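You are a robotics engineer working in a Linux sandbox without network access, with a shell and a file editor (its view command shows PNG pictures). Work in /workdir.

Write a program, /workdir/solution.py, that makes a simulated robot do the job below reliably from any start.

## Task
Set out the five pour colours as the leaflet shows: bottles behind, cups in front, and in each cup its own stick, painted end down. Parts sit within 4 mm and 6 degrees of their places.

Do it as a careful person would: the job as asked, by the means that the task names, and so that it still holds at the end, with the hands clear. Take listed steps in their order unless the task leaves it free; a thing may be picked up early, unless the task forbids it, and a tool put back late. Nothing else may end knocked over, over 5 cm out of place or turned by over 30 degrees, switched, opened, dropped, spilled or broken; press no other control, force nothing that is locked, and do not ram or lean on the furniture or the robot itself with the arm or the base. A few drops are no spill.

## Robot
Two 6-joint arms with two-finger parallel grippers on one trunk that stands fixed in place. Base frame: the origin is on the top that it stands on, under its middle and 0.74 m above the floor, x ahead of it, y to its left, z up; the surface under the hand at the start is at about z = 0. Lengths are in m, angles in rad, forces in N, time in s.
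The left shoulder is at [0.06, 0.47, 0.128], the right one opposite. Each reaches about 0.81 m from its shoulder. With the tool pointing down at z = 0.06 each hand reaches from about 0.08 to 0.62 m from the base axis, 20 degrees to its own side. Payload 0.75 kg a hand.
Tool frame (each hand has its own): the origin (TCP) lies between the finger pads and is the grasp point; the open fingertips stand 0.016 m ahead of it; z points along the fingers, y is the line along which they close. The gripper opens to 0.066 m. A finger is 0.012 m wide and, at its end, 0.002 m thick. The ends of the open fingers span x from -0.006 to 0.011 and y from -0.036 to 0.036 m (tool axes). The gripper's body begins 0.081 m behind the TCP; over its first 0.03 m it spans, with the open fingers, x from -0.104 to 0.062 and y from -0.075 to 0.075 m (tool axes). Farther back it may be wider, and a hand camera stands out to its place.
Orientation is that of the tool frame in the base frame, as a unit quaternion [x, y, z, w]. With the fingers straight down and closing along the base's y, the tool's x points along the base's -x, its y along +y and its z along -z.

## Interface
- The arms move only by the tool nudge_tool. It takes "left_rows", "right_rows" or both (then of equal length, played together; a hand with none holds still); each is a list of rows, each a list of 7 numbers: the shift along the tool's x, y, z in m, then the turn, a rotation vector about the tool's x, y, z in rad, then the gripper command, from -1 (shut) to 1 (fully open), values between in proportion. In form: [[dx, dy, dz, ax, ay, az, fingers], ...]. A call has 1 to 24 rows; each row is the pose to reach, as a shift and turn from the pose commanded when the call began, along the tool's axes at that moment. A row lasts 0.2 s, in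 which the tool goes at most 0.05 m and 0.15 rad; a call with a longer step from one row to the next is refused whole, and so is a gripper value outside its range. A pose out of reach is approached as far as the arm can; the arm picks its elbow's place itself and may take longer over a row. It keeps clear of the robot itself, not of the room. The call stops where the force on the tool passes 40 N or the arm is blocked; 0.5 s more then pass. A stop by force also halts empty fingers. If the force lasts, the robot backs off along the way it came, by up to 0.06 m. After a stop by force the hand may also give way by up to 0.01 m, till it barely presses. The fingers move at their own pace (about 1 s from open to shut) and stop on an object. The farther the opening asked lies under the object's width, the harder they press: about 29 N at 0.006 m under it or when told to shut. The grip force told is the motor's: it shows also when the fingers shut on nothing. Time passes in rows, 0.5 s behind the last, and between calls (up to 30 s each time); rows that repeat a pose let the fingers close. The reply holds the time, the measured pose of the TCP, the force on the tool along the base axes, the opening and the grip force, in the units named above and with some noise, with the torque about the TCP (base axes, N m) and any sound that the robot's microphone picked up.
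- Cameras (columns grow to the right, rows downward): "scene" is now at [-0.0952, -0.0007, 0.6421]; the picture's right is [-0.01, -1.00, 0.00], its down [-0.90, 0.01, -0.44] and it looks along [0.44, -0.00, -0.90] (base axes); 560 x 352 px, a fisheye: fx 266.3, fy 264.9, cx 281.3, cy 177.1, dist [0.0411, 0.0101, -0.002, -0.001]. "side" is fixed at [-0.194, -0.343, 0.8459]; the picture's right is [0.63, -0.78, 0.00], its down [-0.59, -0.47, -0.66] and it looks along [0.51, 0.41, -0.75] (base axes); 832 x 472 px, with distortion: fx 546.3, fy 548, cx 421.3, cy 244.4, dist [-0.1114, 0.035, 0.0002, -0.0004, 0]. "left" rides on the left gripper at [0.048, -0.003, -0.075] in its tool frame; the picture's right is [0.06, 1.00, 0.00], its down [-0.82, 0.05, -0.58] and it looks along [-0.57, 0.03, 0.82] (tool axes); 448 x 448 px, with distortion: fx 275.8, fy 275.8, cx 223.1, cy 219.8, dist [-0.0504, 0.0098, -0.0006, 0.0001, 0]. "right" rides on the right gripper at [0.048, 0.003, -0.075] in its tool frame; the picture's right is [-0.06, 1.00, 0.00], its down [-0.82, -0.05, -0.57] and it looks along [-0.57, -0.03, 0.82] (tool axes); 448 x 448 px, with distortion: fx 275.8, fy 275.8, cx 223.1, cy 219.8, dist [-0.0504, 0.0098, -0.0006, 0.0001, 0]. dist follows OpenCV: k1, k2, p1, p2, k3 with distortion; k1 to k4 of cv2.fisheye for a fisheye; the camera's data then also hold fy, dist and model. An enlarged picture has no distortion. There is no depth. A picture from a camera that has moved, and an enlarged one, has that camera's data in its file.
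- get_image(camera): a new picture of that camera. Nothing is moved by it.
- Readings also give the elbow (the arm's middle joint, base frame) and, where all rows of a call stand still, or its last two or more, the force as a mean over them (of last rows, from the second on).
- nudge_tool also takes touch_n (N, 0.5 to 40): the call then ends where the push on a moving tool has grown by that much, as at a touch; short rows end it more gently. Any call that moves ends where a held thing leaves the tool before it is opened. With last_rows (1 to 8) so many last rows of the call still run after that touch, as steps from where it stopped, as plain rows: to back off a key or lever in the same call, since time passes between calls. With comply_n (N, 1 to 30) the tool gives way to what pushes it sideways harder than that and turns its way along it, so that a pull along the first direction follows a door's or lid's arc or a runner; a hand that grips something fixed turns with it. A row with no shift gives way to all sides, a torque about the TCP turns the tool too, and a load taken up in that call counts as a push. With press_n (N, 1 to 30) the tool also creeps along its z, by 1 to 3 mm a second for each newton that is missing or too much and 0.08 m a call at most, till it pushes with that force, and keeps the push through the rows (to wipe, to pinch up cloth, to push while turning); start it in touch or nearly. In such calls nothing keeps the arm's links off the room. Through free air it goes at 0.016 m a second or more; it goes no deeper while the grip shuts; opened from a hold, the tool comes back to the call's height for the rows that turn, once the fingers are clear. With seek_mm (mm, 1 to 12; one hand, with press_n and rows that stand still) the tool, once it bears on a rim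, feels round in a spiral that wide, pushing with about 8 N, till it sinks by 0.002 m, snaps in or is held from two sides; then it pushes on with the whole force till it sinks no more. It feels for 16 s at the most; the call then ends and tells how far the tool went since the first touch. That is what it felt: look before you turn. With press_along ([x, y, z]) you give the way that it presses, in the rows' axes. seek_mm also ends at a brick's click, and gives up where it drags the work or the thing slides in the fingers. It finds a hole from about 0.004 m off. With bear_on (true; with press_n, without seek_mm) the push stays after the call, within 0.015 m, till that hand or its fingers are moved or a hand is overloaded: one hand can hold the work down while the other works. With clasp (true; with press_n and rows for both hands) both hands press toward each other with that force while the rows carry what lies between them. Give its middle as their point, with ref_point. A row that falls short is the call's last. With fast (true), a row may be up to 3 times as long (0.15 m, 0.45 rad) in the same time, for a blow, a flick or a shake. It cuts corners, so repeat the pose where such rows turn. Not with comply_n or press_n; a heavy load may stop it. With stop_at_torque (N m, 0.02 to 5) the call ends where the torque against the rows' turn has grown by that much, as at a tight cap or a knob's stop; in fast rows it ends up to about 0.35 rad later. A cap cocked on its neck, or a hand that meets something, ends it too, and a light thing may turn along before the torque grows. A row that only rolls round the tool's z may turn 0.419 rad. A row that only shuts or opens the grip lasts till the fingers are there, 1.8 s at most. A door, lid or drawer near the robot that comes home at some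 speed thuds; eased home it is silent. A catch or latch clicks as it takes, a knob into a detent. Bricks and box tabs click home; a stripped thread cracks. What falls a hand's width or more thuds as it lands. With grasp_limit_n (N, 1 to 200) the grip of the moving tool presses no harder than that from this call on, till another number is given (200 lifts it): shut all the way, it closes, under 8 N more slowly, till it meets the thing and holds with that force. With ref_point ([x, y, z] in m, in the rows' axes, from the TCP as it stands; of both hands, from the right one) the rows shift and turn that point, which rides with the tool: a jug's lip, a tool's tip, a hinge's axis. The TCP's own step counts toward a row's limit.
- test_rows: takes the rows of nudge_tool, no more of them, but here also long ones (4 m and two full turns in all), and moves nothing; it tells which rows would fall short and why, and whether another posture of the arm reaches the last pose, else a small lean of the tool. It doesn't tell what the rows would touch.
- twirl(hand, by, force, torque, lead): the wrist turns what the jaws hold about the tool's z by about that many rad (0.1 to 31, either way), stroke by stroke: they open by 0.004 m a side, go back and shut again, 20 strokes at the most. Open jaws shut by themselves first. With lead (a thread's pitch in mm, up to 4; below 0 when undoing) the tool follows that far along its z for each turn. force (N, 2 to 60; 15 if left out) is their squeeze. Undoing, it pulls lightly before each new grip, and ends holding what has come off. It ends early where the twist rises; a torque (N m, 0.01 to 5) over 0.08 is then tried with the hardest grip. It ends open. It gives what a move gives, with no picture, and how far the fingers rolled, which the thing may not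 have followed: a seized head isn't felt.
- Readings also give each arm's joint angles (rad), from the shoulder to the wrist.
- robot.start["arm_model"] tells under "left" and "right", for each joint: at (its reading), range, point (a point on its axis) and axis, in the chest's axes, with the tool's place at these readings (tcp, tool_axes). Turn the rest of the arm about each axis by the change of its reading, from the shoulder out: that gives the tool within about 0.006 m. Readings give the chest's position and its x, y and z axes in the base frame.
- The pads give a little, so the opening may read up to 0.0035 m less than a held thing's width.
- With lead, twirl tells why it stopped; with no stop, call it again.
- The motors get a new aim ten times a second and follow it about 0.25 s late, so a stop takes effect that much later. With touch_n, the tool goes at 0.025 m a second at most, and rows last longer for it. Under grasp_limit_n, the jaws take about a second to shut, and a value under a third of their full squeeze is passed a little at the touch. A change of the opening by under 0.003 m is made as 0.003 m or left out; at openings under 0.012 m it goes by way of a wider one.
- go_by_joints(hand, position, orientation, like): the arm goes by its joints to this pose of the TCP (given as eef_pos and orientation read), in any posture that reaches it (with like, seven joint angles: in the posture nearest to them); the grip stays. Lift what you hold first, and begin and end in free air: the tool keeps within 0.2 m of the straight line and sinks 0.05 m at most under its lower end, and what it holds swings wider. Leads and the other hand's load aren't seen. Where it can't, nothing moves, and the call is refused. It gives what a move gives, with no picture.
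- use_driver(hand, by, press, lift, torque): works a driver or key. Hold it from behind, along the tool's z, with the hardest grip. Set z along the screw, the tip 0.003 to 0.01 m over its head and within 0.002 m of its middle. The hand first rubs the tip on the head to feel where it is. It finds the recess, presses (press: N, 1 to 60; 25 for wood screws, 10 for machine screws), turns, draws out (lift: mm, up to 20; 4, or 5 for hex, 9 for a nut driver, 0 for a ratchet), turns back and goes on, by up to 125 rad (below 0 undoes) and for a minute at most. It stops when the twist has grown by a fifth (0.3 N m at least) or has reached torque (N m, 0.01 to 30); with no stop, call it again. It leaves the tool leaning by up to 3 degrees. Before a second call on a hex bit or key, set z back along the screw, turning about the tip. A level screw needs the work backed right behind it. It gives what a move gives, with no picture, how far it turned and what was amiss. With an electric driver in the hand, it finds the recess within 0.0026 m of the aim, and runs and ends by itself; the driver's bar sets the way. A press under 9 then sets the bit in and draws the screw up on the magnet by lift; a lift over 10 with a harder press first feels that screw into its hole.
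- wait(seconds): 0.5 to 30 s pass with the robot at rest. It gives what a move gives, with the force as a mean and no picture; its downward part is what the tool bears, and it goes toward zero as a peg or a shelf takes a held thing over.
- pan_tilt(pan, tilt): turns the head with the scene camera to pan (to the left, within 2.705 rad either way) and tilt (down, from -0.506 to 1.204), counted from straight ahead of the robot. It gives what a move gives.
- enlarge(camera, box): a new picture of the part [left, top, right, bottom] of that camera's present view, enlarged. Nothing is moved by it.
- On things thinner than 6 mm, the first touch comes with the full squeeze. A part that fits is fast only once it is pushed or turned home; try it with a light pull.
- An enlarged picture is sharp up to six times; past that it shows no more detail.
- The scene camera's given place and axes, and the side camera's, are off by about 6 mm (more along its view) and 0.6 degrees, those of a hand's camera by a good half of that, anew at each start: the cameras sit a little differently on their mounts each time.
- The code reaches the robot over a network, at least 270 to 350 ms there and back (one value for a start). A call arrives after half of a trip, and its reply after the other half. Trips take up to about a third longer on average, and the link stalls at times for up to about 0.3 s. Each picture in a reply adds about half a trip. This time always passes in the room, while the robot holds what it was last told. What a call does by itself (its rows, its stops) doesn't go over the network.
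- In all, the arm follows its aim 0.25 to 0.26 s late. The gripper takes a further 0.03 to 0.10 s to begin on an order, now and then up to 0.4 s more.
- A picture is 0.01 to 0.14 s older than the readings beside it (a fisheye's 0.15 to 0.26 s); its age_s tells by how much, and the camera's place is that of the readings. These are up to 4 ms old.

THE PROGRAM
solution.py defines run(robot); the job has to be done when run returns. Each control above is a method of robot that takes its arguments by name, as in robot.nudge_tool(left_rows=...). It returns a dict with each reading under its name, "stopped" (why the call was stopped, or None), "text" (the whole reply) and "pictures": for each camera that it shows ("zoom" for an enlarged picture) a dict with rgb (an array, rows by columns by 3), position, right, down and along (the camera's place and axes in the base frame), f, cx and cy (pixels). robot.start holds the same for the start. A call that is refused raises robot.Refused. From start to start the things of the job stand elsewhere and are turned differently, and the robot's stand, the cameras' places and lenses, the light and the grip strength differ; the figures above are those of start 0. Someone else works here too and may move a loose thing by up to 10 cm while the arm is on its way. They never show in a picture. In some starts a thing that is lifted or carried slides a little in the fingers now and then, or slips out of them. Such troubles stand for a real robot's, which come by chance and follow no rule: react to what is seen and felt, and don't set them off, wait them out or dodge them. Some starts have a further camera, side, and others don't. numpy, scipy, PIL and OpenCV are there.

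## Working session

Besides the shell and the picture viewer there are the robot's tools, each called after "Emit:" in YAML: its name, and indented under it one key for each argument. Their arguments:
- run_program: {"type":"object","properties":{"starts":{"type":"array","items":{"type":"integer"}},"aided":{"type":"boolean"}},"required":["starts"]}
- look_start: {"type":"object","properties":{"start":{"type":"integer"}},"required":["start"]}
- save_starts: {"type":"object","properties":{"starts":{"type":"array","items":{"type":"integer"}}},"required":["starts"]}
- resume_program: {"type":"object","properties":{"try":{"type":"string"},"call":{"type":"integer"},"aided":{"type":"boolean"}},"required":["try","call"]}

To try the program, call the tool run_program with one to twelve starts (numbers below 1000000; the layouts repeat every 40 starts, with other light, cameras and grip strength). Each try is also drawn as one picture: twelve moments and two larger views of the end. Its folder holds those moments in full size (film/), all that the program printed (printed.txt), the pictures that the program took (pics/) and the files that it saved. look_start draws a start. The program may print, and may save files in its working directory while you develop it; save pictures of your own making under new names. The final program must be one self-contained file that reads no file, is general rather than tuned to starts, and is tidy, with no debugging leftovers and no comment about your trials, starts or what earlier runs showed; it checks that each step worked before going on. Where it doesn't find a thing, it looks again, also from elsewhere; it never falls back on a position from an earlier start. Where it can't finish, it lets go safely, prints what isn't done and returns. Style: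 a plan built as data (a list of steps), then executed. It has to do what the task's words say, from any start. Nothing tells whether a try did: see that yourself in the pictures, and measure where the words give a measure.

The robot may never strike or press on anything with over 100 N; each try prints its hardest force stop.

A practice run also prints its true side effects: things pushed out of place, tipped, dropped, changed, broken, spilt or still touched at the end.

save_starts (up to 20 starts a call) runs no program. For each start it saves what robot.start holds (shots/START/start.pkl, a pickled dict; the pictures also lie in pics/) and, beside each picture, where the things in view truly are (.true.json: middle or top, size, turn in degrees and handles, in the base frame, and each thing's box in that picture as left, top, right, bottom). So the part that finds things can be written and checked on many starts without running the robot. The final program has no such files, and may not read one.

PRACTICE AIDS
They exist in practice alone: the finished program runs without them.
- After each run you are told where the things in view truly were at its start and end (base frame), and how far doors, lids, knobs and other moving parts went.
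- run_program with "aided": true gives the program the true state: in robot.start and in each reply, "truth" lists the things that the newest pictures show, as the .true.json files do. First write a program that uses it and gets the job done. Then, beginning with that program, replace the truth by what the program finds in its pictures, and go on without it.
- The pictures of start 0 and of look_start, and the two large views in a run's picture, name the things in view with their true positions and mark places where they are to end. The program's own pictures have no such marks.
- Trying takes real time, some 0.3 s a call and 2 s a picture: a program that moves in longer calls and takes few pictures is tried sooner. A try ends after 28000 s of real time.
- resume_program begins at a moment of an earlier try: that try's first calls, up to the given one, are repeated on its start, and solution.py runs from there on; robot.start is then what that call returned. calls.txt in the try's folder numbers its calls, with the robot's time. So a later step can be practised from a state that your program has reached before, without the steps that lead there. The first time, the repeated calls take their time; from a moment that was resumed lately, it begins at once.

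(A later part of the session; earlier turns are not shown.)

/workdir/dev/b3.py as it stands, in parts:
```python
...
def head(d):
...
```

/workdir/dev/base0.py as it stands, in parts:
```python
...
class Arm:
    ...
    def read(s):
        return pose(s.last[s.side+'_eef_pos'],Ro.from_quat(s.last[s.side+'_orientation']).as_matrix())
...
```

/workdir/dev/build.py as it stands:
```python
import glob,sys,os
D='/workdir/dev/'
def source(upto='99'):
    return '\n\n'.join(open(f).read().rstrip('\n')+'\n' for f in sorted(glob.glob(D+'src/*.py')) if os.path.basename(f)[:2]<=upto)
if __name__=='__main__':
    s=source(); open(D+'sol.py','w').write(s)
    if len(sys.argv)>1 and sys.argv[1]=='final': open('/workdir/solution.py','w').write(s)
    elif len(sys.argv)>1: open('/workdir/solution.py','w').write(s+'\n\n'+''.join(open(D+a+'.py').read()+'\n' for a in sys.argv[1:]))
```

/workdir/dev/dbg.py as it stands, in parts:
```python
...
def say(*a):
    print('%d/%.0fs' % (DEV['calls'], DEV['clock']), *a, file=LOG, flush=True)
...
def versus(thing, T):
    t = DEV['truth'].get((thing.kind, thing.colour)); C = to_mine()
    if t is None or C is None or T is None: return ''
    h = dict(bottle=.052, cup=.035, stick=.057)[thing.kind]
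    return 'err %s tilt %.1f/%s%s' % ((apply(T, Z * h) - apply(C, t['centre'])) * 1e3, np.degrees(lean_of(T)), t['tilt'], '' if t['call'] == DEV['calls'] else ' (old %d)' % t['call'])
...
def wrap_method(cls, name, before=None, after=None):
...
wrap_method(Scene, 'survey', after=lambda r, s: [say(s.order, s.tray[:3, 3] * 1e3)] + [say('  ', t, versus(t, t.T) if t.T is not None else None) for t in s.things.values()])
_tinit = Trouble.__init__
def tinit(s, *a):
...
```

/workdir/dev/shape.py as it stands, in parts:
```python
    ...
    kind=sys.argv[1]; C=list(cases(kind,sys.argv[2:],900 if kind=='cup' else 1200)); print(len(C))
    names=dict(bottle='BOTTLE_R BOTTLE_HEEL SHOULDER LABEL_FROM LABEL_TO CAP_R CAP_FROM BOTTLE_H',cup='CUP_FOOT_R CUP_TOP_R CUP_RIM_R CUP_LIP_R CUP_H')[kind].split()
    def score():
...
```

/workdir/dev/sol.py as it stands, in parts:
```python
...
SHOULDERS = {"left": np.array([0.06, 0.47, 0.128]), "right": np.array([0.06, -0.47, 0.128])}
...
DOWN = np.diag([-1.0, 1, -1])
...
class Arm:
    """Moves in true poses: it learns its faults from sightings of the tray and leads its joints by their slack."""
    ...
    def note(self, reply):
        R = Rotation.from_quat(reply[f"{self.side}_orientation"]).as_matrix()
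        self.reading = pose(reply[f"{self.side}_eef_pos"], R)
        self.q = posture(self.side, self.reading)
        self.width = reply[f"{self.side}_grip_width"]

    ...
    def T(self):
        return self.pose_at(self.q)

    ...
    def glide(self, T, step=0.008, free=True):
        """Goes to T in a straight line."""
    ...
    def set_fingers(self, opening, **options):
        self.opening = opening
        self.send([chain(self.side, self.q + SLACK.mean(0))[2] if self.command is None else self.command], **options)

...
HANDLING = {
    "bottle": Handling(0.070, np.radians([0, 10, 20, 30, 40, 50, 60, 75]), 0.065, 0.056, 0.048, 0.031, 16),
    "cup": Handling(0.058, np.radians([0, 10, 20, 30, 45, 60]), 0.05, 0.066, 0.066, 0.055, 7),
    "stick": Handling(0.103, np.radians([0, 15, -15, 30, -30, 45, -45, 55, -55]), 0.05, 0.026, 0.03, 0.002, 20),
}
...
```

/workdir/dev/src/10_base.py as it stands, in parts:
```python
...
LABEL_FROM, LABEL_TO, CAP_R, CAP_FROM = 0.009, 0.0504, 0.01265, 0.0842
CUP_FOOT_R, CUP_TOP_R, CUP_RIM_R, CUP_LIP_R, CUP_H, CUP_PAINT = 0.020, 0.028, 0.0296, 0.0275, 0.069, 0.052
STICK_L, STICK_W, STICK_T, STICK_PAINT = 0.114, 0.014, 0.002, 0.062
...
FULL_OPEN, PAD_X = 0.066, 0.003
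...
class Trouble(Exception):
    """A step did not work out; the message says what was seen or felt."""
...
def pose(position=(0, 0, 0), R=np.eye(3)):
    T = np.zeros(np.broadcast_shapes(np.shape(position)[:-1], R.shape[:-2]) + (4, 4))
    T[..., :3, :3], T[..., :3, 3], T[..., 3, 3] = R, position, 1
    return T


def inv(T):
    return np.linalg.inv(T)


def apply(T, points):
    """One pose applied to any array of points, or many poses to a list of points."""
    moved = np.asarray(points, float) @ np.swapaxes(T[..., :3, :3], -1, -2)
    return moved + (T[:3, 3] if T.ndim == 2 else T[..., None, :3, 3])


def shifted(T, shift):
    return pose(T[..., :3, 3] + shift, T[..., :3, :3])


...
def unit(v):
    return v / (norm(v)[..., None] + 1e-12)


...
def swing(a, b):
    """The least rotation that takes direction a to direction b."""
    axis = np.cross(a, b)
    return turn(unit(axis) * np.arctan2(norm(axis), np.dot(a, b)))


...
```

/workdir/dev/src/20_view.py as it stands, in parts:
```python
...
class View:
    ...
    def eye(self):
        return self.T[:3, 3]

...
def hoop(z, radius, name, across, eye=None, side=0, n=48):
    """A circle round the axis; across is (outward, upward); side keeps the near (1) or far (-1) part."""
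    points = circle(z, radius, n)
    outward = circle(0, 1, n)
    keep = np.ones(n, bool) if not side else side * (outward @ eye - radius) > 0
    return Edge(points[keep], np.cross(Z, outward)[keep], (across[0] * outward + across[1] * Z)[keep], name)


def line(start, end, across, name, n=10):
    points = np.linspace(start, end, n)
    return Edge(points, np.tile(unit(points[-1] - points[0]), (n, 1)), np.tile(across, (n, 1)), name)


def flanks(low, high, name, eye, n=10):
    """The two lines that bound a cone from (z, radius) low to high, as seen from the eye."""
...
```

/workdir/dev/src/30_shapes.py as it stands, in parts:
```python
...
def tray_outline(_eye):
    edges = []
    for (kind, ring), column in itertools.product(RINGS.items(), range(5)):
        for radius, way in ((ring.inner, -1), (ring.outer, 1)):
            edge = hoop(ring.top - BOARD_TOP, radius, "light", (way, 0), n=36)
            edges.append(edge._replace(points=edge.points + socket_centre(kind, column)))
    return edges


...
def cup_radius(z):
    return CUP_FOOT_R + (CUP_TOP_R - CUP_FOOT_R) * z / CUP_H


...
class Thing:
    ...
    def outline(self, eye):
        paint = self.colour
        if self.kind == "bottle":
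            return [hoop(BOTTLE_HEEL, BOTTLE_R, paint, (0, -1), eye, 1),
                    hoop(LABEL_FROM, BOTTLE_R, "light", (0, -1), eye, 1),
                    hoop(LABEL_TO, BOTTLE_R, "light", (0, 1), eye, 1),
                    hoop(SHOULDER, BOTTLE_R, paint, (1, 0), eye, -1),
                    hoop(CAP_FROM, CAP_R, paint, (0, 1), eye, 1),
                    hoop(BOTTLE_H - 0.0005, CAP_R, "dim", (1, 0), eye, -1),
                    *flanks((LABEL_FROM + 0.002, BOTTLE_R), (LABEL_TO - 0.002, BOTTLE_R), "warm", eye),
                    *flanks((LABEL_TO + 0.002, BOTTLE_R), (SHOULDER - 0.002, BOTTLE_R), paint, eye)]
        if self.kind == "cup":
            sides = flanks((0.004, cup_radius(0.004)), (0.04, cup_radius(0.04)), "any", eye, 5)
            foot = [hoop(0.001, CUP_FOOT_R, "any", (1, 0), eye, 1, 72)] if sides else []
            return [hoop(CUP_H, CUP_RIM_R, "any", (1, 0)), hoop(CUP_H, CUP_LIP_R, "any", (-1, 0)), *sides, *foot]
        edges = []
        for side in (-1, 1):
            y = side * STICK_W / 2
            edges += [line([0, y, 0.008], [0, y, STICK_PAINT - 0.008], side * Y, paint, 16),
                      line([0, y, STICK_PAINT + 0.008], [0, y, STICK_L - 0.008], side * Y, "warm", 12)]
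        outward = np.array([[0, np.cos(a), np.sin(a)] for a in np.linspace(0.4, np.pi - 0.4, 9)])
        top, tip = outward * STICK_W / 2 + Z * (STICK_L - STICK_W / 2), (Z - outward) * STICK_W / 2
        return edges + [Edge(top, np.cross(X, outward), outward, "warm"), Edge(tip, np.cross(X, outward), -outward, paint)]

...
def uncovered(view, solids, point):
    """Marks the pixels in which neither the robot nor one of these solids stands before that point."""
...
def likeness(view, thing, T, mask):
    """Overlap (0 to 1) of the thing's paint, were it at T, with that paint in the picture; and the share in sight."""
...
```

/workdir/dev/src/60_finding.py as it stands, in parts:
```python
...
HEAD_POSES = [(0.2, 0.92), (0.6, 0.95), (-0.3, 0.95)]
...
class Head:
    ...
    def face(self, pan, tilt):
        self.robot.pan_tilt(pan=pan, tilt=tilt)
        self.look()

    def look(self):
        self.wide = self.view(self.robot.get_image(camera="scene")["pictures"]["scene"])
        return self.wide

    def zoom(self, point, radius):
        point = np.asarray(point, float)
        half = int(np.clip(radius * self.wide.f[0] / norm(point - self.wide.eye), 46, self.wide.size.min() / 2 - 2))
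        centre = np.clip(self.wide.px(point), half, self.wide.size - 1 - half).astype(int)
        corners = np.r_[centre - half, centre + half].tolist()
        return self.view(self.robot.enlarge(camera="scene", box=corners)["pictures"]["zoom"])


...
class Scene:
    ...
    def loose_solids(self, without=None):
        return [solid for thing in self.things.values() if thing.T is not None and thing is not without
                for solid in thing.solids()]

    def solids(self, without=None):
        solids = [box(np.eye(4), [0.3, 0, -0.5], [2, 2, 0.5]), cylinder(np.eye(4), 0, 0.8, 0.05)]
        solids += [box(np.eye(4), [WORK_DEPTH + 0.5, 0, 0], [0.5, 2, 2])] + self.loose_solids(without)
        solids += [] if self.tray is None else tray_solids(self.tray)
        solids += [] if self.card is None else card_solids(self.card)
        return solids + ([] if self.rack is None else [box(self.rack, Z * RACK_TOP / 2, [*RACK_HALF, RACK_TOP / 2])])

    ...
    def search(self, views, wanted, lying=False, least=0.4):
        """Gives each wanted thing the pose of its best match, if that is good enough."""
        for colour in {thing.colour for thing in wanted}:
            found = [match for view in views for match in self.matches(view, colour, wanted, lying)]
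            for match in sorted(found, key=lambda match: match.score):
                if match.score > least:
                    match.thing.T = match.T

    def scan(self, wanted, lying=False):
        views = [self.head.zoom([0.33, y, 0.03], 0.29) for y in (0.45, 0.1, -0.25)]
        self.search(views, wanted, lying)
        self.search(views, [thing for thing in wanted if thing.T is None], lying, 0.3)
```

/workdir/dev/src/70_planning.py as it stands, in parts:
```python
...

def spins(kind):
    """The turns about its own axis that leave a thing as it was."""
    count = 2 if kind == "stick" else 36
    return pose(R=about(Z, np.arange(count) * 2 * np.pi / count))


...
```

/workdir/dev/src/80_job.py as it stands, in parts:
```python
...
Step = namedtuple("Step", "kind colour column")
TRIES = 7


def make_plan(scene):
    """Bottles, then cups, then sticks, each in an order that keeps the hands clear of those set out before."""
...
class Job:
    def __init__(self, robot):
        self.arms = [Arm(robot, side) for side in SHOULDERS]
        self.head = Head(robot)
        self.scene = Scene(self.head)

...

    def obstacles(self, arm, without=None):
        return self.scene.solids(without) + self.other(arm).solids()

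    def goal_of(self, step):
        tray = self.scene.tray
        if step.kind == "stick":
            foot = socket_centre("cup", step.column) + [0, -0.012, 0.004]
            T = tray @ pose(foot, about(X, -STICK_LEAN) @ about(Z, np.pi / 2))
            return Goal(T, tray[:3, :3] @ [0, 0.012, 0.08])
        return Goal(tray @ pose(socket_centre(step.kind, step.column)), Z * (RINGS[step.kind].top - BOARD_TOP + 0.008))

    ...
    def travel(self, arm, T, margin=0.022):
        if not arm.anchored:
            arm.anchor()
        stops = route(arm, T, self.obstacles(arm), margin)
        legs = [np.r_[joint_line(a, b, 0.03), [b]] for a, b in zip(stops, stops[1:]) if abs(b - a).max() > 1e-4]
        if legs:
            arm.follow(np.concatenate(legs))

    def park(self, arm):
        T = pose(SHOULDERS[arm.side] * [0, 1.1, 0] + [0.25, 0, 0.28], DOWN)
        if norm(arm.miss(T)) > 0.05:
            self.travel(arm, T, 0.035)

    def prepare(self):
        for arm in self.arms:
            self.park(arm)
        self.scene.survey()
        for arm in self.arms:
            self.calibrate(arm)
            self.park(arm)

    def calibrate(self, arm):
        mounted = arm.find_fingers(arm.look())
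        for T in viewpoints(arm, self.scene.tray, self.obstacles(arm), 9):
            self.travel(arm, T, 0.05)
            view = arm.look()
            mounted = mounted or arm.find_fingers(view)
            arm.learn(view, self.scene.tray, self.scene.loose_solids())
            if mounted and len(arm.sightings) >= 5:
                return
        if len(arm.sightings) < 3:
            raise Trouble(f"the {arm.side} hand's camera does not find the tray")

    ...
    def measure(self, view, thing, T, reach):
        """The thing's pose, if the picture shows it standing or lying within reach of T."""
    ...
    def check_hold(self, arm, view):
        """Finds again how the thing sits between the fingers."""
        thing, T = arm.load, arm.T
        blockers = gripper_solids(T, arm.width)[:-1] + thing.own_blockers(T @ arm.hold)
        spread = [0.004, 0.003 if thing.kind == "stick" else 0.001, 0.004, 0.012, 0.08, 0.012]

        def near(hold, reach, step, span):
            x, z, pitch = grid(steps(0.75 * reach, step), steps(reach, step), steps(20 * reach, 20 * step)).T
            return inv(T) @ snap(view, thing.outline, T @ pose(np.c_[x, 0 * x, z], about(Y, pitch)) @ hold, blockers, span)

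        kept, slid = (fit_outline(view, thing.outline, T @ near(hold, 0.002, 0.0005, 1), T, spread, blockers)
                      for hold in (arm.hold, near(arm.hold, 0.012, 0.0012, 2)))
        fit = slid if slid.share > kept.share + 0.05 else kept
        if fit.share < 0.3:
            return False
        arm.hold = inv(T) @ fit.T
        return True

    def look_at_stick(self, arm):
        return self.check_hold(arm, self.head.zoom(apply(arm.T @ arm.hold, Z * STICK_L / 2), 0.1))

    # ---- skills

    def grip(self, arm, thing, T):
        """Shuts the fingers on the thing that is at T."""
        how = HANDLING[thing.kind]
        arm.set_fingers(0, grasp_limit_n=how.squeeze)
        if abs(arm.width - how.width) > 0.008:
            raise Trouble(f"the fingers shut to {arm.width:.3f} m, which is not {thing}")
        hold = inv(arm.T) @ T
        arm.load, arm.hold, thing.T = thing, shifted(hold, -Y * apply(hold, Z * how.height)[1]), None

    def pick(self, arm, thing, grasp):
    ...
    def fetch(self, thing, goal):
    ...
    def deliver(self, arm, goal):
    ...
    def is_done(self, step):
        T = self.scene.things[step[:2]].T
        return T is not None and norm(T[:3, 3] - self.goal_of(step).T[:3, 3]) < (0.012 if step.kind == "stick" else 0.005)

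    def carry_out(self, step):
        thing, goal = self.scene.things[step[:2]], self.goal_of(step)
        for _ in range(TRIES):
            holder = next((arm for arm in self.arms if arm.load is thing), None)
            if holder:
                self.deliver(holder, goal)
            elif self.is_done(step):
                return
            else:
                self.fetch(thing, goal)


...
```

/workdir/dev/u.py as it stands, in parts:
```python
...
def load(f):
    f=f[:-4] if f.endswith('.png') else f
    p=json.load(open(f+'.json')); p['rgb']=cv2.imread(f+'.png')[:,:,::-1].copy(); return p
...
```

View /tmp/m.png

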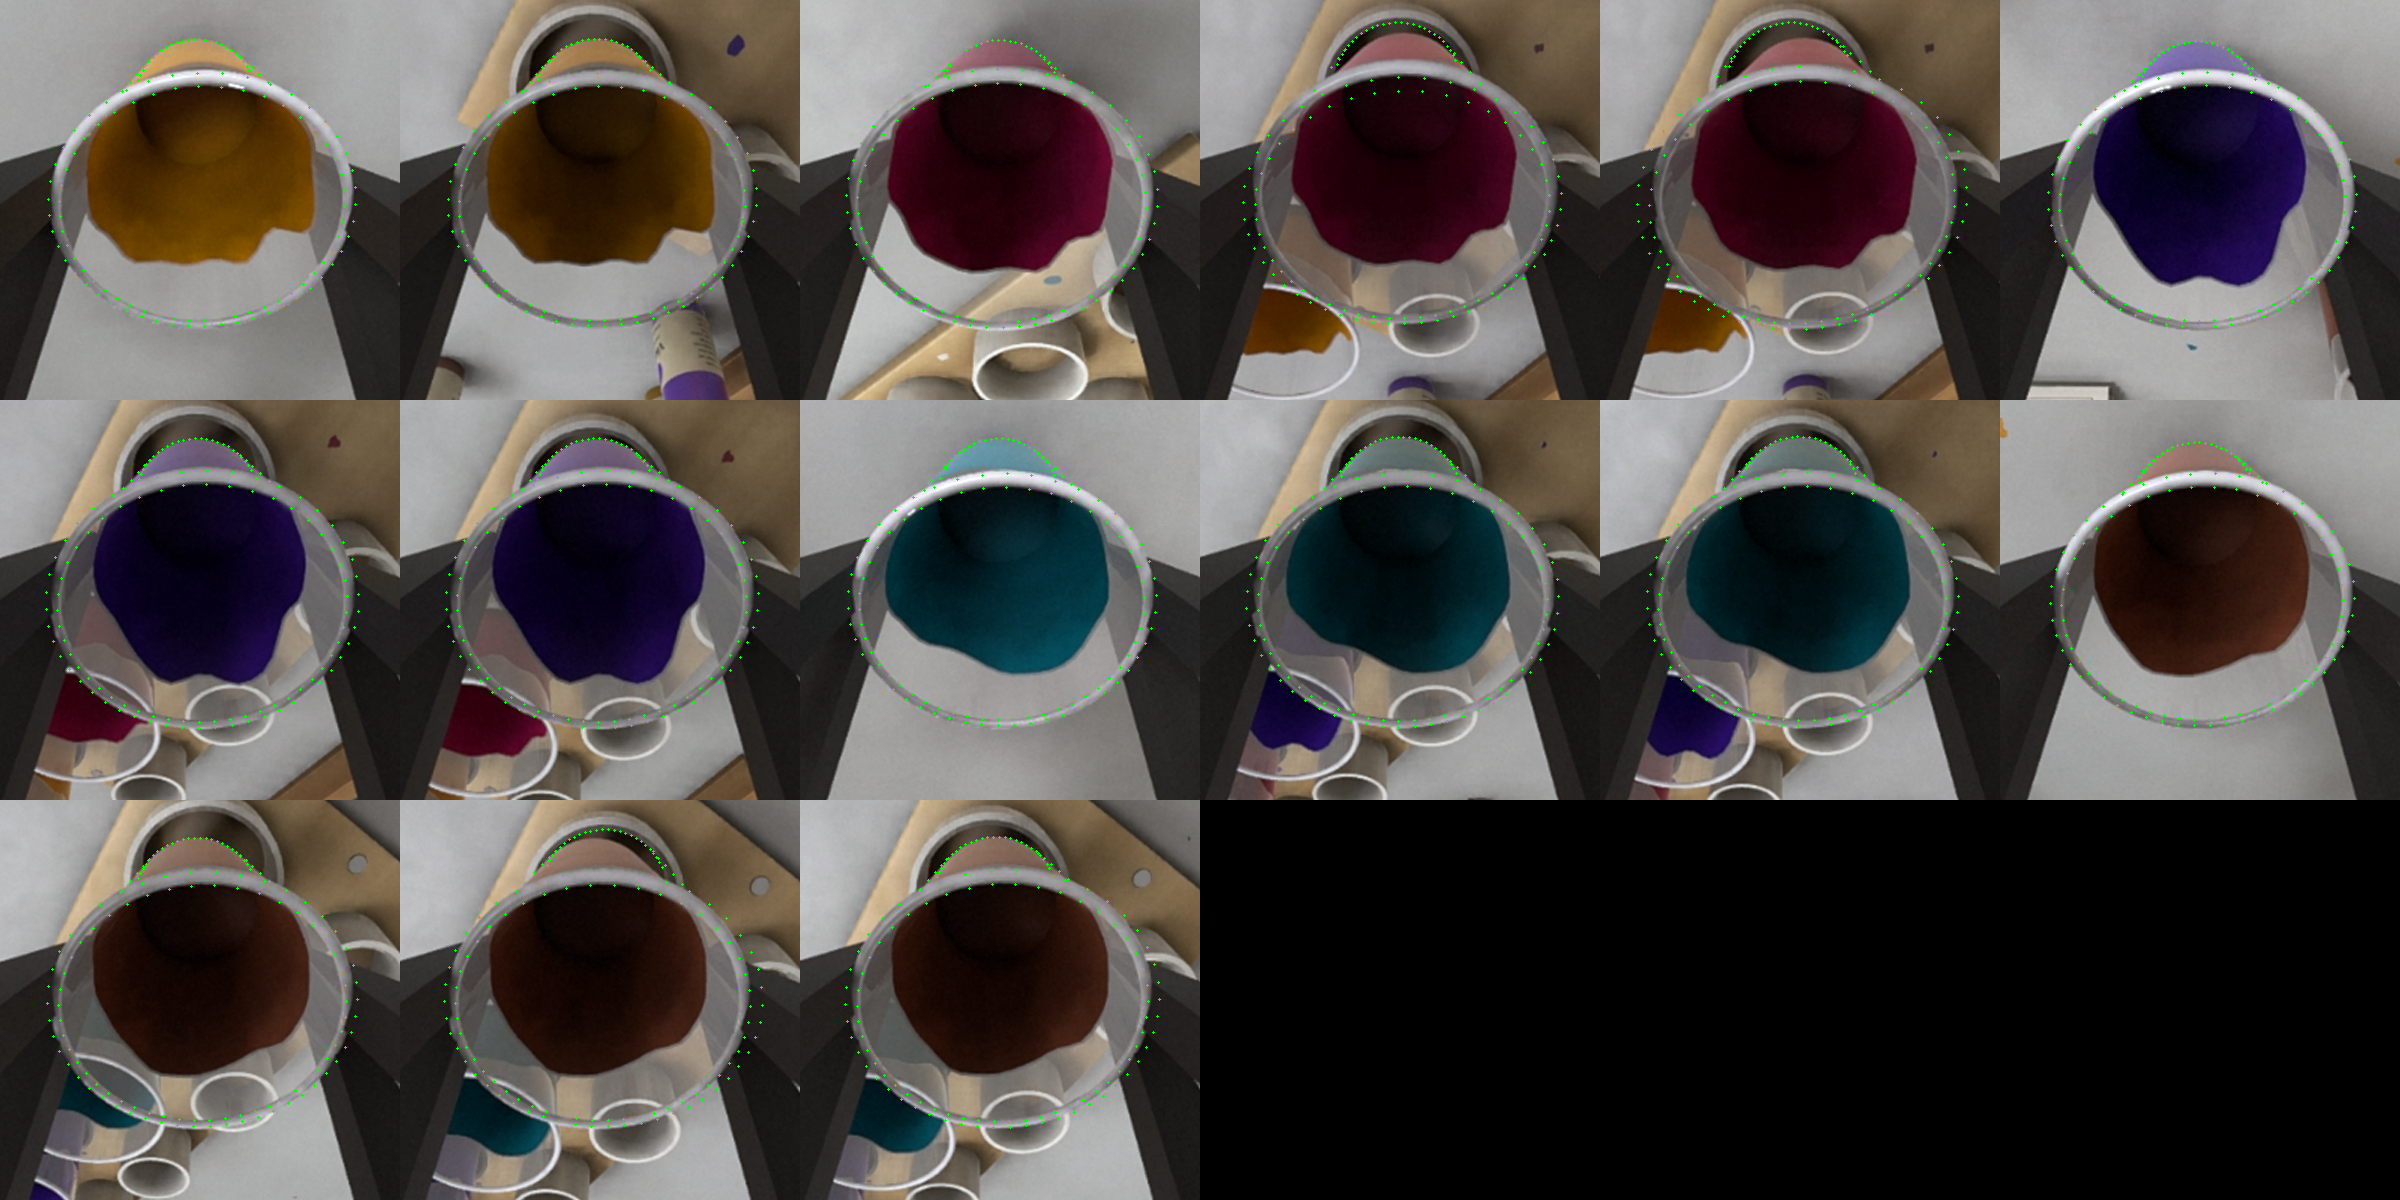

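```bash
cd /workdir/dev; python3 - <<'E'
p='src/10_base.py'; s=open(p).read()
s=s.replace("CUP_FOOT_R, CUP_TOP_R, CUP_RIM_R, CUP_LIP_R, CUP_H, CUP_PAINT = 0.020, 0.028, 0.0296, 0.0275, 0.069, 0.052",
 "CUP_FOOT_R, CUP_TOP_R, CUP_RIM_R, CUP_BEAD, CUP_H, CUP_PAINT = 0.020, 0.028, 0.0294, 0.0011, 0.069, 0.052")
open(p,'w').write(s)
p='src/20_view.py'; s=open(p).read()
s=s.replace('''def line(start, end''','''def bead(z, radius, thickness, eye):
    """Both borders of a round-edged rim as seen from the eye."""
    middle = hoop(z, radius, "any", (1, 0))
    across = unit(np.cross(middle.along, eye - middle.points))
    return [middle._replace(points=middle.points + side * thickness * across, across=side * across) for side in (-1, 1)]


def line(start, end''')
open(p,'w').write(s)
p='src/30_shapes.py'; s=open(p).read()
old=s[s.index("            sides = flanks((0.004, cup_radius(0.004))"):s.index("        edges = []\n        for side in (-1, 1):\n            y =")]
new='''            sides = flanks((0.004, cup_radius(0.004)), (0.04, cup_radius(0.04)), "any", eye, 5)
            foot = [hoop(0.001, CUP_FOOT_R, name, (1, 0), eye, 1) for name in (paint, "light") if sides]
            return bead(CUP_H, CUP_RIM_R - CUP_BEAD, CUP_BEAD, eye) + sides + foot
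'''
s=s.replace(old,new); open(p,'w').write(s)
p='src/80_job.py'; s=open(p).read()
s=s.replace('''        spread = [0.004, 0.003 if thing.kind == "stick" else 0.001, 0.004, 0.012, 0.08, 0.012]
''','''        spread, before = [0.004, 0.0006, 0.004, 0.006, 0.08, 0.006], centred(arm.hold)
''')
s=s.replace("for hold in (arm.hold, near(arm.hold, 0.012, 0.0012, 2)))","for hold in (before, near(before, 0.012, 0.0012, 2)))")
s=s.replace('''        hold = inv(arm.T) @ T
        arm.load, arm.hold, thing.T = thing, shifted(hold, -Y * apply(hold, Z * how.height)[1]), None
''','''        arm.load, arm.hold, thing.T = thing, centred(inv(arm.T) @ T), None
''')
open(p,'w').write(s)
p='src/70_planning.py'; s=open(p).read()
s=s.replace('''def spins(kind):''','''def centred(hold):
    """A thing's pose in tool axes, with its axis brought into the plane midway between the fingers."""
    axis = hold[:3, 2]
    return pose(hold[:3, 3] * [1, 0, 1], swing(axis, unit(axis * [1, 0, 1])) @ hold[:3, :3])


def spins(kind):''')
open(p,'w').write(s)
E
sed -i "s/CUP_RIM_R CUP_LIP_R CUP_H/CUP_RIM_R CUP_BEAD CUP_H/; s/cup='CUP_FOOT_R CUP_TOP_R /cup='/" shape.py
python3 build.py; python3 shape.py cup 010 | cut -c1-220;  python3 hold.py cup 010
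```

```text
58
58 share [0.46, 0.81, 0.94] xy [1.1 1.5] {'CUP_RIM_R': 29.4, 'CUP_BEAD': 1.1, 'CUP_H': 69.0}
58 share [0.52, 0.83, 0.95] xy [0.8 1.1] {'CUP_RIM_R': np.float64(29.55), 'CUP_BEAD': np.float64(1.1), 'CUP_H': np.float64(69.3)}
58 share [0.47, 0.7, 0.91] xy [1.1 1.1] {'CUP_RIM_R': np.float64(29.55), 'CUP_BEAD': np.float64(0.8), 'CUP_H': np.float64(69.3)}
58 share [0.47, 0.7, 0.91] xy [1.1 1.1] {'CUP_RIM_R': np.float64(29.55), 'CUP_BEAD': np.float64(0.8), 'CUP_H': np.float64(69.3)}
010_start0 68 gold [0.74, 0.73, 0.75, 0.75] dev [0.1 0.2 0.1] err [-0.8 -1.   0.3] tilt 0.4/0
010_start0 73 gold [0.64, 0.64, 0.61, 0.65] dev [0.  2.6 0. ] err [-1.2  1.3  0.4] tilt 0.5/0
010_start0 91 berry [0.47, 0.47, 0.41, 0.49] dev [3.  6.  4.2] err [-0.1  0.6  0.2] tilt 0.5/0
010_start0 94 berry [0.56, 0.54, 0.55, 0.52] dev [0.  0.  0.1] err [-0.6  1.5  1.2] tilt 3.1/3
010_start0 97 berry [0.58, 0.57, 0.52, 0.58] dev [0.1 3.4 0.1] err [-0.3  0.5  1.1] tilt 3.6/4
010_start0 115 violet [0.61, 0.62, 0.62, 0.61] dev [0.  0.  0.1] err [-1.1  0.2  0.6] tilt 0.5/0
010_start0 118 violet [0.66, 0.66, 0.6, 0.65] dev [0.  3.7 0. ] err [-1.4  0.1  0.1] tilt 0.7/0
010_start0 124 violet [0.63, 0.6, 0.62, 0.64] dev [3.6 0.1 0. ] err [-0.4  0.4  0.7] tilt 3.2/3
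010_start0 140 teal [0.64, 0.62, 0.35, 0.62] dev [0.  6.1 0. ] err [-1.3 -0.2  0.3] tilt 0.6/0
010_start0 144 teal [0.72, 0.71, 0.73, 0.72] dev [0. 0. 0.] err [-0.7  1.1  0.3] tilt 0.9/0
010_start0 147 teal [0.69, 0.68, 0.68, 0.7] dev [2.6 0.  0. ] err [-1.   0.8  0.7] tilt 2.9/2
010_start0 166 copper [0.62, 0.6, 0.42, 0.37] dev [0.  4.4 5.2] err [-0.9  0.2  1.2] tilt 0.6/0
010_start0 169 copper [0.55, 0.48, 0.55, 0.57] dev [0.7 0.  0. ] err [-0.9 -0.   0.6] tilt 1.7/2
010_start0 172 copper [0.53, 0.55, 0.55, 0.56] dev [0.2 0.3 0.2] err [-0.8  0.3  1.3] tilt 4.3/4
010_start0 174 copper [0.54, 0.53, 0.57, 0.53] dev [0.  2.9 0. ] err [-1.3  0.7  1. ] tilt 2.6/2
0.20963271856307983
```

```bash
cd /workdir/dev; python3 - <<'E'
p='src/10_base.py'; s=open(p).read()
s=s.replace("0.020, 0.028, 0.0294, 0.0011, 0.069, 0.052","0.020, 0.028, 0.0295, 0.0011, 0.0693, 0.052")
open(p,'w').write(s)

p='src/60_finding.py'; s=open(p).read()
s+='''
    def absent(self, view, thing, hands):
        """Whether the picture shows the thing's place clearly, but not the thing."""
        mask = uncovered(view, self.loose_solids(thing) + hands, apply(thing.T, Z * 0.04))
        overlap, in_sight = likeness(view, thing, thing.T, mask)
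        return in_sight > 0.6 and overlap < 0.2

    def review(self, hands):
        """Looks whether everything is still where it was; gives the things that are not, found anew or lost."""
        wide, moved = self.head.look(), []
        for thing in self.things.values():
            if thing.T is not None and self.absent(wide, thing, hands):
                view = self.head.zoom(apply(thing.T, Z * 0.04), 0.19)
                if self.absent(view, thing, hands):
                    thing.T = None
                    self.search([view], [thing], lying=True)
                    moved.append(thing)
        return moved
'''
open(p,'w').write(s)

p='src/80_job.py'; s=open(p).read()
s=s.replace("TRIES = 7\n","SETBACKS, ROUNDS = 4, 3\n")
s=s.replace('''        self.arms = [Arm(robot, side) for side in SHOULDERS]
''','''        self.robot = robot
        self.arms = [Arm(robot, side) for side in SHOULDERS]
''')
s=s.replace('''    # ---- skills
''','''    def review(self):
        moved = self.scene.review([solid for arm in self.arms for solid in arm.solids()])
        if moved:
            raise Trouble(f"{moved[0]} is not where it was")

    def lost(self):
        return [thing for thing in self.scene.things.values() if thing.T is None and not self.holder(thing)]

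    def locate(self):
        """Looks for what is lost, with the head turned several ways and then with the hands' cameras."""
        for arm in self.arms:
            self.park(arm)
        for pan, tilt in HEAD_POSES:
            if self.lost():
                self.head.face(pan, tilt)
                self.scene.scan(self.lost(), lying=True)
        self.head.face(*HEAD_POSES[0])
        for arm in self.arms:
            for x, y in LOOKOUTS:
                if self.lost() and not arm.load:
                    arm.opening = FULL_OPEN
                    self.travel(arm, pose([x, y * np.sign(SHOULDERS[arm.side][1]), 0.27], DOWN), 0.04)
                    self.scene.search([arm.look()], self.lost(), lying=True)
            self.park(arm)

    # ---- skills
''')
s=s.replace('''        view = arm.look()
        if thing.kind != "stick":
            thing.T = self.measure(view, thing, thing.T, 0.012)
''','''        self.review()
        view = arm.look()
        if thing.kind != "stick":
            thing.T = self.measure(view, thing, thing.T, 0.012)
''')
s=s.replace('''    def obstacles(self''','''    def holder(self, thing):
        return next((arm for arm in self.arms if arm.load is thing), None)

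    def obstacles(self''')
s=s.replace("SETBACKS, ROUNDS = 4, 3\n","SETBACKS, ROUNDS = 4, 3\nLOOKOUTS = [(0.3, 0.55), (0.5, 0.35), (0.25, 0.2), (0.45, 0.05)]\n")
s=s[:s.index("    def carry_out(self, step):")]+'''    def advance(self, step):
        """Does the next thing that the step needs."""
        thing, goal = self.scene.things[step[:2]], self.goal_of(step)
        if self.holder(thing):
            self.deliver(self.holder(thing), goal)
        elif thing.T is None:
            self.locate()
            if thing.T is None:
                raise Trouble(f"{thing} is not found")
        else:
            self.review()
            self.fetch(thing, goal)

    def recover(self):
        """Finds out what the hands still hold, and draws them back from whatever they are near."""
        reply = self.robot.wait(seconds=1)
        for arm in self.arms:
            arm.note(reply)
            if arm.load and not self.still_held(arm):
                arm.load = None
            try:
                if not arm.load and arm.opening == 0:
                    arm.set_fingers(min(arm.width + 0.025, FULL_OPEN))
                if arm.T[2, 3] < 0.17:
                    arm.glide(shifted(arm.T, 0.04 * Z) if arm.load else arm.T @ pose(-0.05 * Z), free=False)
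            except Trouble as trouble:
                print(trouble)

    def still_held(self, arm):
        if arm.load.kind == "stick":
            return self.look_at_stick(arm)
        return arm.width > HANDLING[arm.load.kind].width / 2

    def carry_out(self, step):
        setbacks = 0
        for _ in range(4 * SETBACKS):
            if self.is_done(step) or setbacks == SETBACKS:
                break
            try:
                self.advance(step)
            except (Trouble, self.robot.Refused) as trouble:
                print(f"{step.colour} {step.kind}: {trouble}")
                setbacks += 1
                self.recover()


def run(robot):
    job = Job(robot)
    job.prepare()
    for step in make_plan(job.scene):
        job.carry_out(step)
    for arm in job.arms:
        job.park(arm)
'''
open(p,'w').write(s)
p='dbg.py'; s=open(p).read()
s=s.replace("_tinit = Trouble.__init__","""wrap_method(Scene, 'review', after=lambda r, s, *a: r and say('  REVIEW', [(str(t), versus(t, t.T)) for t in r]))
wrap_method(Job, 'locate', after=lambda r, s: say('  LOCATE lost', [str(t) for t in s.lost()]))
wrap_method(Job, 'recover', after=lambda r, s: say('  RECOVERED', [str(a.load) for a in s.arms]))
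_tinit = Trouble.__init__""")
open(p,'w').write(s)
E
python3 build.py dbg
```

```text
(no output)
```

Emit:
run_program:
  starts: [0,2,6,9]
  aided: true

```text
start 0: the program ran to its end; ended at 1154 s after 584 calls; force stops 0; side effects: lu stick violet is still touched; picture: runs/011_start0/film.png
truly, at the start (base frame, m): sealed copper bottle middle [0.284, -0.233, 0.052], turned -112.0 degrees; copper class cup middle [0.501, 0.435, 0.035], turned -107.0 degrees; copper tipped stick middle [0.455, -0.083, 0.063], turned -90.0 degrees; sealed teal bottle middle [0.524, -0.19, 0.052], turned 28.0 degrees; teal class cup middle [0.432, 0.546, 0.035], turned -37.0 degrees; teal tipped stick middle [0.455, 0.037, 0.063], turned -90.0 degrees; sealed violet bottle middle [0.384, -0.104, 0.052], turned -51.0 degrees; violet class cup middle [0.41, 0.367, 0.035], turned 60.0 degrees; violet tipped stick middle [0.455, -0.123, 0.063], turned -90.0 degrees; sealed berry bottle middle [0.174, -0.129, 0.052], turned -60.0 degrees; berry class cup middle [0.157, 0.315, 0.035], turned 13.0 degrees; berry tipped stick middle [0.455, 0.002, 0.063], turned -90.0 degrees; sealed gold bottle middle [0.433, -0.174, 0.052], turned 82.0 degrees; gold class cup middle [0.233, 0.575, 0.035], turned 170.0 degrees; gold tipped stick middle [0.455, -0.043, 0.063], turned -90.0 degrees; kitchen roll middle [0.72, 0.7, 0.115], turned -70.0 degrees
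truly, at the end (base frame, m): sealed copper bottle middle [0.333, 0.309, 0.064], turned -132.0 degrees; copper class cup middle [0.26, 0.308, 0.047], turned -152.0 degrees; copper tipped stick middle [0.261, 0.324, 0.068], turned 179.0 degrees; sealed teal bottle middle [0.333, 0.229, 0.064], turned -8.0 degrees; teal class cup middle [0.261, 0.228, 0.047], turned -107.0 degrees; teal tipped stick middle [0.259, 0.243, 0.068], turned 4.0 degrees; sealed violet bottle middle [0.331, 0.149, 0.064], turned -2.0 degrees; violet class cup middle [0.259, 0.149, 0.047], turned 20.0 degrees; violet tipped stick middle [0.224, -0.527, 0.271], turned 180.0 degrees; sealed berry bottle middle [0.332, 0.071, 0.064], turned -70.0 degrees; berry class cup middle [0.261, 0.069, 0.047], turned 31.0 degrees; berry tipped stick middle [0.26, 0.084, 0.067], turned -179.0 degrees; sealed gold bottle middle [0.333, -0.009, 0.064], turned 102.0 degrees; gold class cup middle [0.26, -0.01, 0.047], turned 99.0 degrees; gold tipped stick middle [0.259, 0.006, 0.068], turned 3.0 degrees
copper bottle: the copper bottle does not go down
berry cup: the berry cup is not where it was
violet stick: the hands find no place to pass the violet stick
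violet stick: the hands find no place to pass the violet stick
violet stick: the hands find no place to pass the violet stick
violet stick: the hands find no place to pass the violet stick
calls 584 real 908

start 2: the program ran to its end; ended at 1207 s after 634 calls; force stops 0; side effects: none; picture: runs/011_start2/film.png
truly, at the start (base frame, m): sealed copper bottle middle [0.203, -0.34, 0.052], turned 21.0 degrees; copper class cup middle [0.418, 0.33, 0.035], turned -74.0 degrees; copper tipped stick middle [0.455, -0.183, 0.063], turned -90.0 degrees; sealed teal bottle middle [0.527, -0.343, 0.052], turned 82.0 degrees; teal class cup middle [0.368, 0.487, 0.035], turned 11.0 degrees; teal tipped stick middle [0.455, -0.063, 0.063], turned -90.0 degrees; sealed violet bottle middle [0.359, -0.224, 0.052], turned -71.0 degrees; violet class cup middle [0.469, 0.201, 0.035], turned 164.0 degrees; violet tipped stick middle [0.455, -0.223, 0.063], turned -90.0 degrees; sealed berry bottle middle [0.204, -0.224, 0.052], turned -75.0 degrees; berry class cup middle [0.194, 0.311, 0.035], turned 41.0 degrees; berry tipped stick middle [0.455, -0.098, 0.063], turned -90.0 degrees; sealed gold bottle middle [0.32, -0.315, 0.052], turned -111.0 degrees; gold class cup middle [0.223, 0.455, 0.035], turned 176.0 degrees; gold tipped stick middle [0.455, -0.143, 0.063], turned -90.0 degrees; colours leaflet middle [0.643, 0.237, 0.133], turned -88.0 degrees
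truly, at the end (base frame, m): sealed copper bottle middle [0.333, 0.209, 0.064], turned 11.0 degrees; copper class cup middle [0.261, 0.208, 0.047], turned -103.0 degrees; copper tipped stick middle [0.262, 0.223, 0.067], turned -2.0 degrees; sealed teal bottle middle [0.333, 0.129, 0.064], turned 82.0 degrees; teal class cup middle [0.262, 0.129, 0.047], turned -39.0 degrees; teal tipped stick middle [0.263, 0.144, 0.068], turned -2.0 degrees; sealed violet bottle middle [0.333, 0.05, 0.064], turned -52.0 degrees; violet class cup middle [0.262, 0.05, 0.047], turned 154.0 degrees; violet tipped stick middle [0.26, 0.065, 0.067], turned -179.0 degrees; sealed berry bottle middle [0.333, -0.029, 0.064], turned -75.0 degrees; berry class cup middle [0.261, -0.031, 0.047], turned 51.0 degrees; berry tipped stick middle [0.26, -0.016, 0.067], turned -177.0 degrees; sealed gold bottle middle [0.332, -0.109, 0.064], turned -91.0 degrees; gold class cup middle [0.223, 0.455, 0.035], turned 176.0 degrees; gold tipped stick middle [0.22, -0.055, 0.012], turned -108.0 degrees
violet bottle: the violet bottle does not go down
gold cup: the gold cup is not where it was
gold cup: the gold cup is not where it was
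gold cup: the gold cup is not where it was
gold cup: the gold cup is not where it was
berry stick: the gold stick is not where it was
berry stick: the berry stick is not where it was
calls 634 real 907

start 6: the program ran to its end; ended at 1157 s after 575 calls; force stops 0; side effects: none; picture: runs/011_start6/film.png
truly, at the start (base frame, m): sealed copper bottle middle [0.18, -0.276, 0.052], turned -157.0 degrees; copper class cup middle [0.395, 0.396, 0.035], turned -85.0 degrees; copper tipped stick middle [0.455, -0.133, 0.063], turned -90.0 degrees; sealed teal bottle middle [0.556, -0.226, 0.052], turned 9.0 degrees; teal class cup middle [0.403, 0.538, 0.035], turned -4.0 degrees; teal tipped stick middle [0.455, -0.013, 0.063], turned -90.0 degrees; sealed violet bottle middle [0.339, -0.181, 0.052], turned -58.0 degrees; violet class cup middle [0.431, 0.198, 0.035], turned 48.0 degrees; violet tipped stick middle [0.455, -0.173, 0.063], turned -90.0 degrees; sealed berry bottle middle [0.211, -0.15, 0.052], turned -43.0 degrees; berry class cup middle [0.255, 0.404, 0.035], turned -171.0 degrees; berry tipped stick middle [0.455, -0.048, 0.063], turned -90.0 degrees; sealed gold bottle middle [0.343, -0.29, 0.052], turned -69.0 degrees; gold class cup middle [0.242, 0.492, 0.035], turned 168.0 degrees; gold tipped stick middle [0.455, -0.093, 0.063], turned -90.0 degrees; kitchen roll middle [0.72, 0.65, 0.115], turned -70.0 degrees
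truly, at the end (base frame, m): sealed copper bottle middle [0.333, 0.259, 0.064], turned 173.0 degrees; copper class cup middle [0.261, 0.258, 0.047], turned -126.0 degrees; copper tipped stick middle [0.262, 0.274, 0.068], turned -3.0 degrees; sealed teal bottle middle [0.332, 0.179, 0.064], turned 88.0 degrees; teal class cup middle [0.261, 0.178, 0.047], turned -63.0 degrees; teal tipped stick middle [0.261, 0.194, 0.068], turned 179.0 degrees; sealed violet bottle middle [0.332, 0.101, 0.064], turned -38.0 degrees; violet class cup middle [0.261, 0.098, 0.047], turned 29.0 degrees; violet tipped stick middle [0.264, 0.113, 0.067], turned -5.0 degrees; sealed berry bottle middle [0.332, 0.021, 0.064], turned -43.0 degrees; berry class cup middle [0.259, 0.019, 0.047], turned 159.0 degrees; berry tipped stick middle [0.264, 0.033, 0.068], turned -14.0 degrees; sealed gold bottle middle [0.333, -0.059, 0.064], turned -49.0 degrees; gold class cup middle [0.261, -0.059, 0.047], turned 169.0 degrees; gold tipped stick middle [0.261, -0.046, 0.067], turned -179.0 degrees
calls 575 real 890

start 9: the program ran to its end; ended at 1212 s after 672 calls; force stops 0; side effects: none; picture: runs/011_start9/film.png
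truly, at the start (base frame, m): sealed copper bottle middle [0.237, -0.332, 0.052], turned 143.0 degrees; copper class cup middle [0.436, 0.351, 0.035], turned -89.0 degrees; copper tipped stick middle [0.455, -0.183, 0.063], turned -90.0 degrees; sealed teal bottle middle [0.527, -0.285, 0.052], turned 113.0 degrees; teal class cup middle [0.485, 0.44, 0.035], turned -53.0 degrees; teal tipped stick middle [0.455, -0.063, 0.063], turned -90.0 degrees; sealed violet bottle middle [0.397, -0.216, 0.052], turned -88.0 degrees; violet class cup middle [0.501, 0.214, 0.035], turned 86.0 degrees; violet tipped stick middle [0.455, -0.223, 0.063], turned -90.0 degrees; sealed berry bottle middle [0.282, -0.203, 0.052], turned -56.0 degrees; berry class cup middle [0.358, 0.326, 0.035], turned 104.0 degrees; berry tipped stick middle [0.455, -0.098, 0.063], turned -90.0 degrees; sealed gold bottle middle [0.336, -0.358, 0.052], turned -43.0 degrees; gold class cup middle [0.193, 0.343, 0.035], turned -160.0 degrees; gold tipped stick middle [0.455, -0.143, 0.063], turned -90.0 degrees; kitchen roll middle [0.72, 0.6, 0.115], turned -70.0 degrees
truly, at the end (base frame, m): sealed copper bottle middle [0.333, 0.21, 0.064], turned 143.0 degrees; copper class cup middle [0.26, 0.21, 0.047], turned -119.0 degrees; copper tipped stick middle [0.26, 0.225, 0.067], turned 177.0 degrees; sealed teal bottle middle [0.333, 0.129, 0.064], turned 93.0 degrees; teal class cup middle [0.261, 0.13, 0.047], turned -126.0 degrees; teal tipped stick middle [0.259, 0.144, 0.067], turned 4.0 degrees; sealed violet bottle middle [0.332, 0.05, 0.064], turned -58.0 degrees; violet class cup middle [0.261, 0.049, 0.047], turned 71.0 degrees; violet tipped stick middle [0.43, -0.333, 0.001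], turned -7.0 degrees; sealed berry bottle middle [0.332, -0.029, 0.064], turned -55.0 degrees; berry class cup middle [0.26, -0.029, 0.047], turned 74.0 degrees; berry tipped stick middle [0.261, -0.015, 0.067], turned 179.0 degrees; sealed gold bottle middle [0.333, -0.11, 0.064], turned -13.0 degrees; gold class cup middle [0.262, -0.111, 0.047], turned 170.0 degrees; gold tipped stick middle [0.265, -0.096, 0.067], turned 173.0 degrees
berry bottle: the berry bottle does not go down
copper bottle: the copper bottle does not go down
violet stick: the hands find no place to pass the violet stick
violet stick: the hands find no place to pass the violet stick
violet stick: the hands find no place to pass the violet stick
violet stick: the hands find no place to pass the violet stick
berry stick: the gold stick is not where it was
berry stick: the berry stick is not where it was
calls 672 real 924
```

```bash
cd /workdir/dev; cd /workdir/runs; for s in 0 2 6 9; do echo == $s; grep -E "REPLY|REFUSED|TROUBLE|REVIEW|LOCATE|HANDOVER|Trace" 011_start$s/log.txt | cut -c1-260; done
```

```text
== 0
267/548s TROUBLE the copper bottle does not go down
310/631s   REVIEW [('the berry cup', 'err [-0.4 -0.2  0. ] tilt 0.0/0')]
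310/631s TROUBLE the berry cup is not where it was
454/904s  HANDOVER right
454/904s TROUBLE the hands find no place to pass the violet stick
457/910s  HANDOVER right
457/910s TROUBLE the hands find no place to pass the violet stick
460/916s  HANDOVER right
460/916s TROUBLE the hands find no place to pass the violet stick
463/921s  HANDOVER right
463/921s TROUBLE the hands find no place to pass the violet stick
== 2
78/176s TROUBLE the violet bottle does not go down
249/498s TROUBLE the gold cup is not where it was
260/514s   LOCATE lost []
265/521s TROUBLE the gold cup is not where it was
276/537s   LOCATE lost []
281/544s TROUBLE the gold cup is not where it was
292/559s   LOCATE lost []
297/566s TROUBLE the gold cup is not where it was
450/847s  HANDOVER right
499/947s  HANDOVER right
572/1084s   REVIEW [('the gold stick', 'err [ 4.4 -0.7  1. ] tilt 90.0/102')]
572/1084s TROUBLE the gold stick is not where it was
576/1090s TROUBLE the berry stick is not where it was
587/1109s   LOCATE lost []
599/1127s  HANDOVER right
== 6
417/824s  HANDOVER right
469/932s  HANDOVER right
== 9
119/244s TROUBLE the berry bottle does not go down
278/534s TROUBLE the copper bottle does not go down
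498/918s  HANDOVER right
498/918s TROUBLE the hands find no place to pass the violet stick
501/924s  HANDOVER right
501/924s TROUBLE the hands find no place to pass the violet stick
504/930s  HANDOVER right
504/930s TROUBLE the hands find no place to pass the violet stick
506/932s  HANDOVER right
506/932s TROUBLE the hands find no place to pass the violet stick
511/939s REPLY nudge_tool clock: 938.7 | left_eef_pos: [0.2522, 0.5149, 0.2807] | left_orientation: [0.009, 0.999, -0.029, 0.019] | left_ft_force: [-0.5, -0.2, 0.1] | left_mean force: [-0.51, -0.2, -0.1] | left_wrist_torque: [-0.02, 0.0, -0.03] | left_grip_wid
522/952s  HANDOVER right
622/1119s   REVIEW [('the gold stick', '')]
622/1119s TROUBLE the gold stick is not where it was
626/1125s TROUBLE the berry stick is not where it was
637/1144s   LOCATE lost []
```

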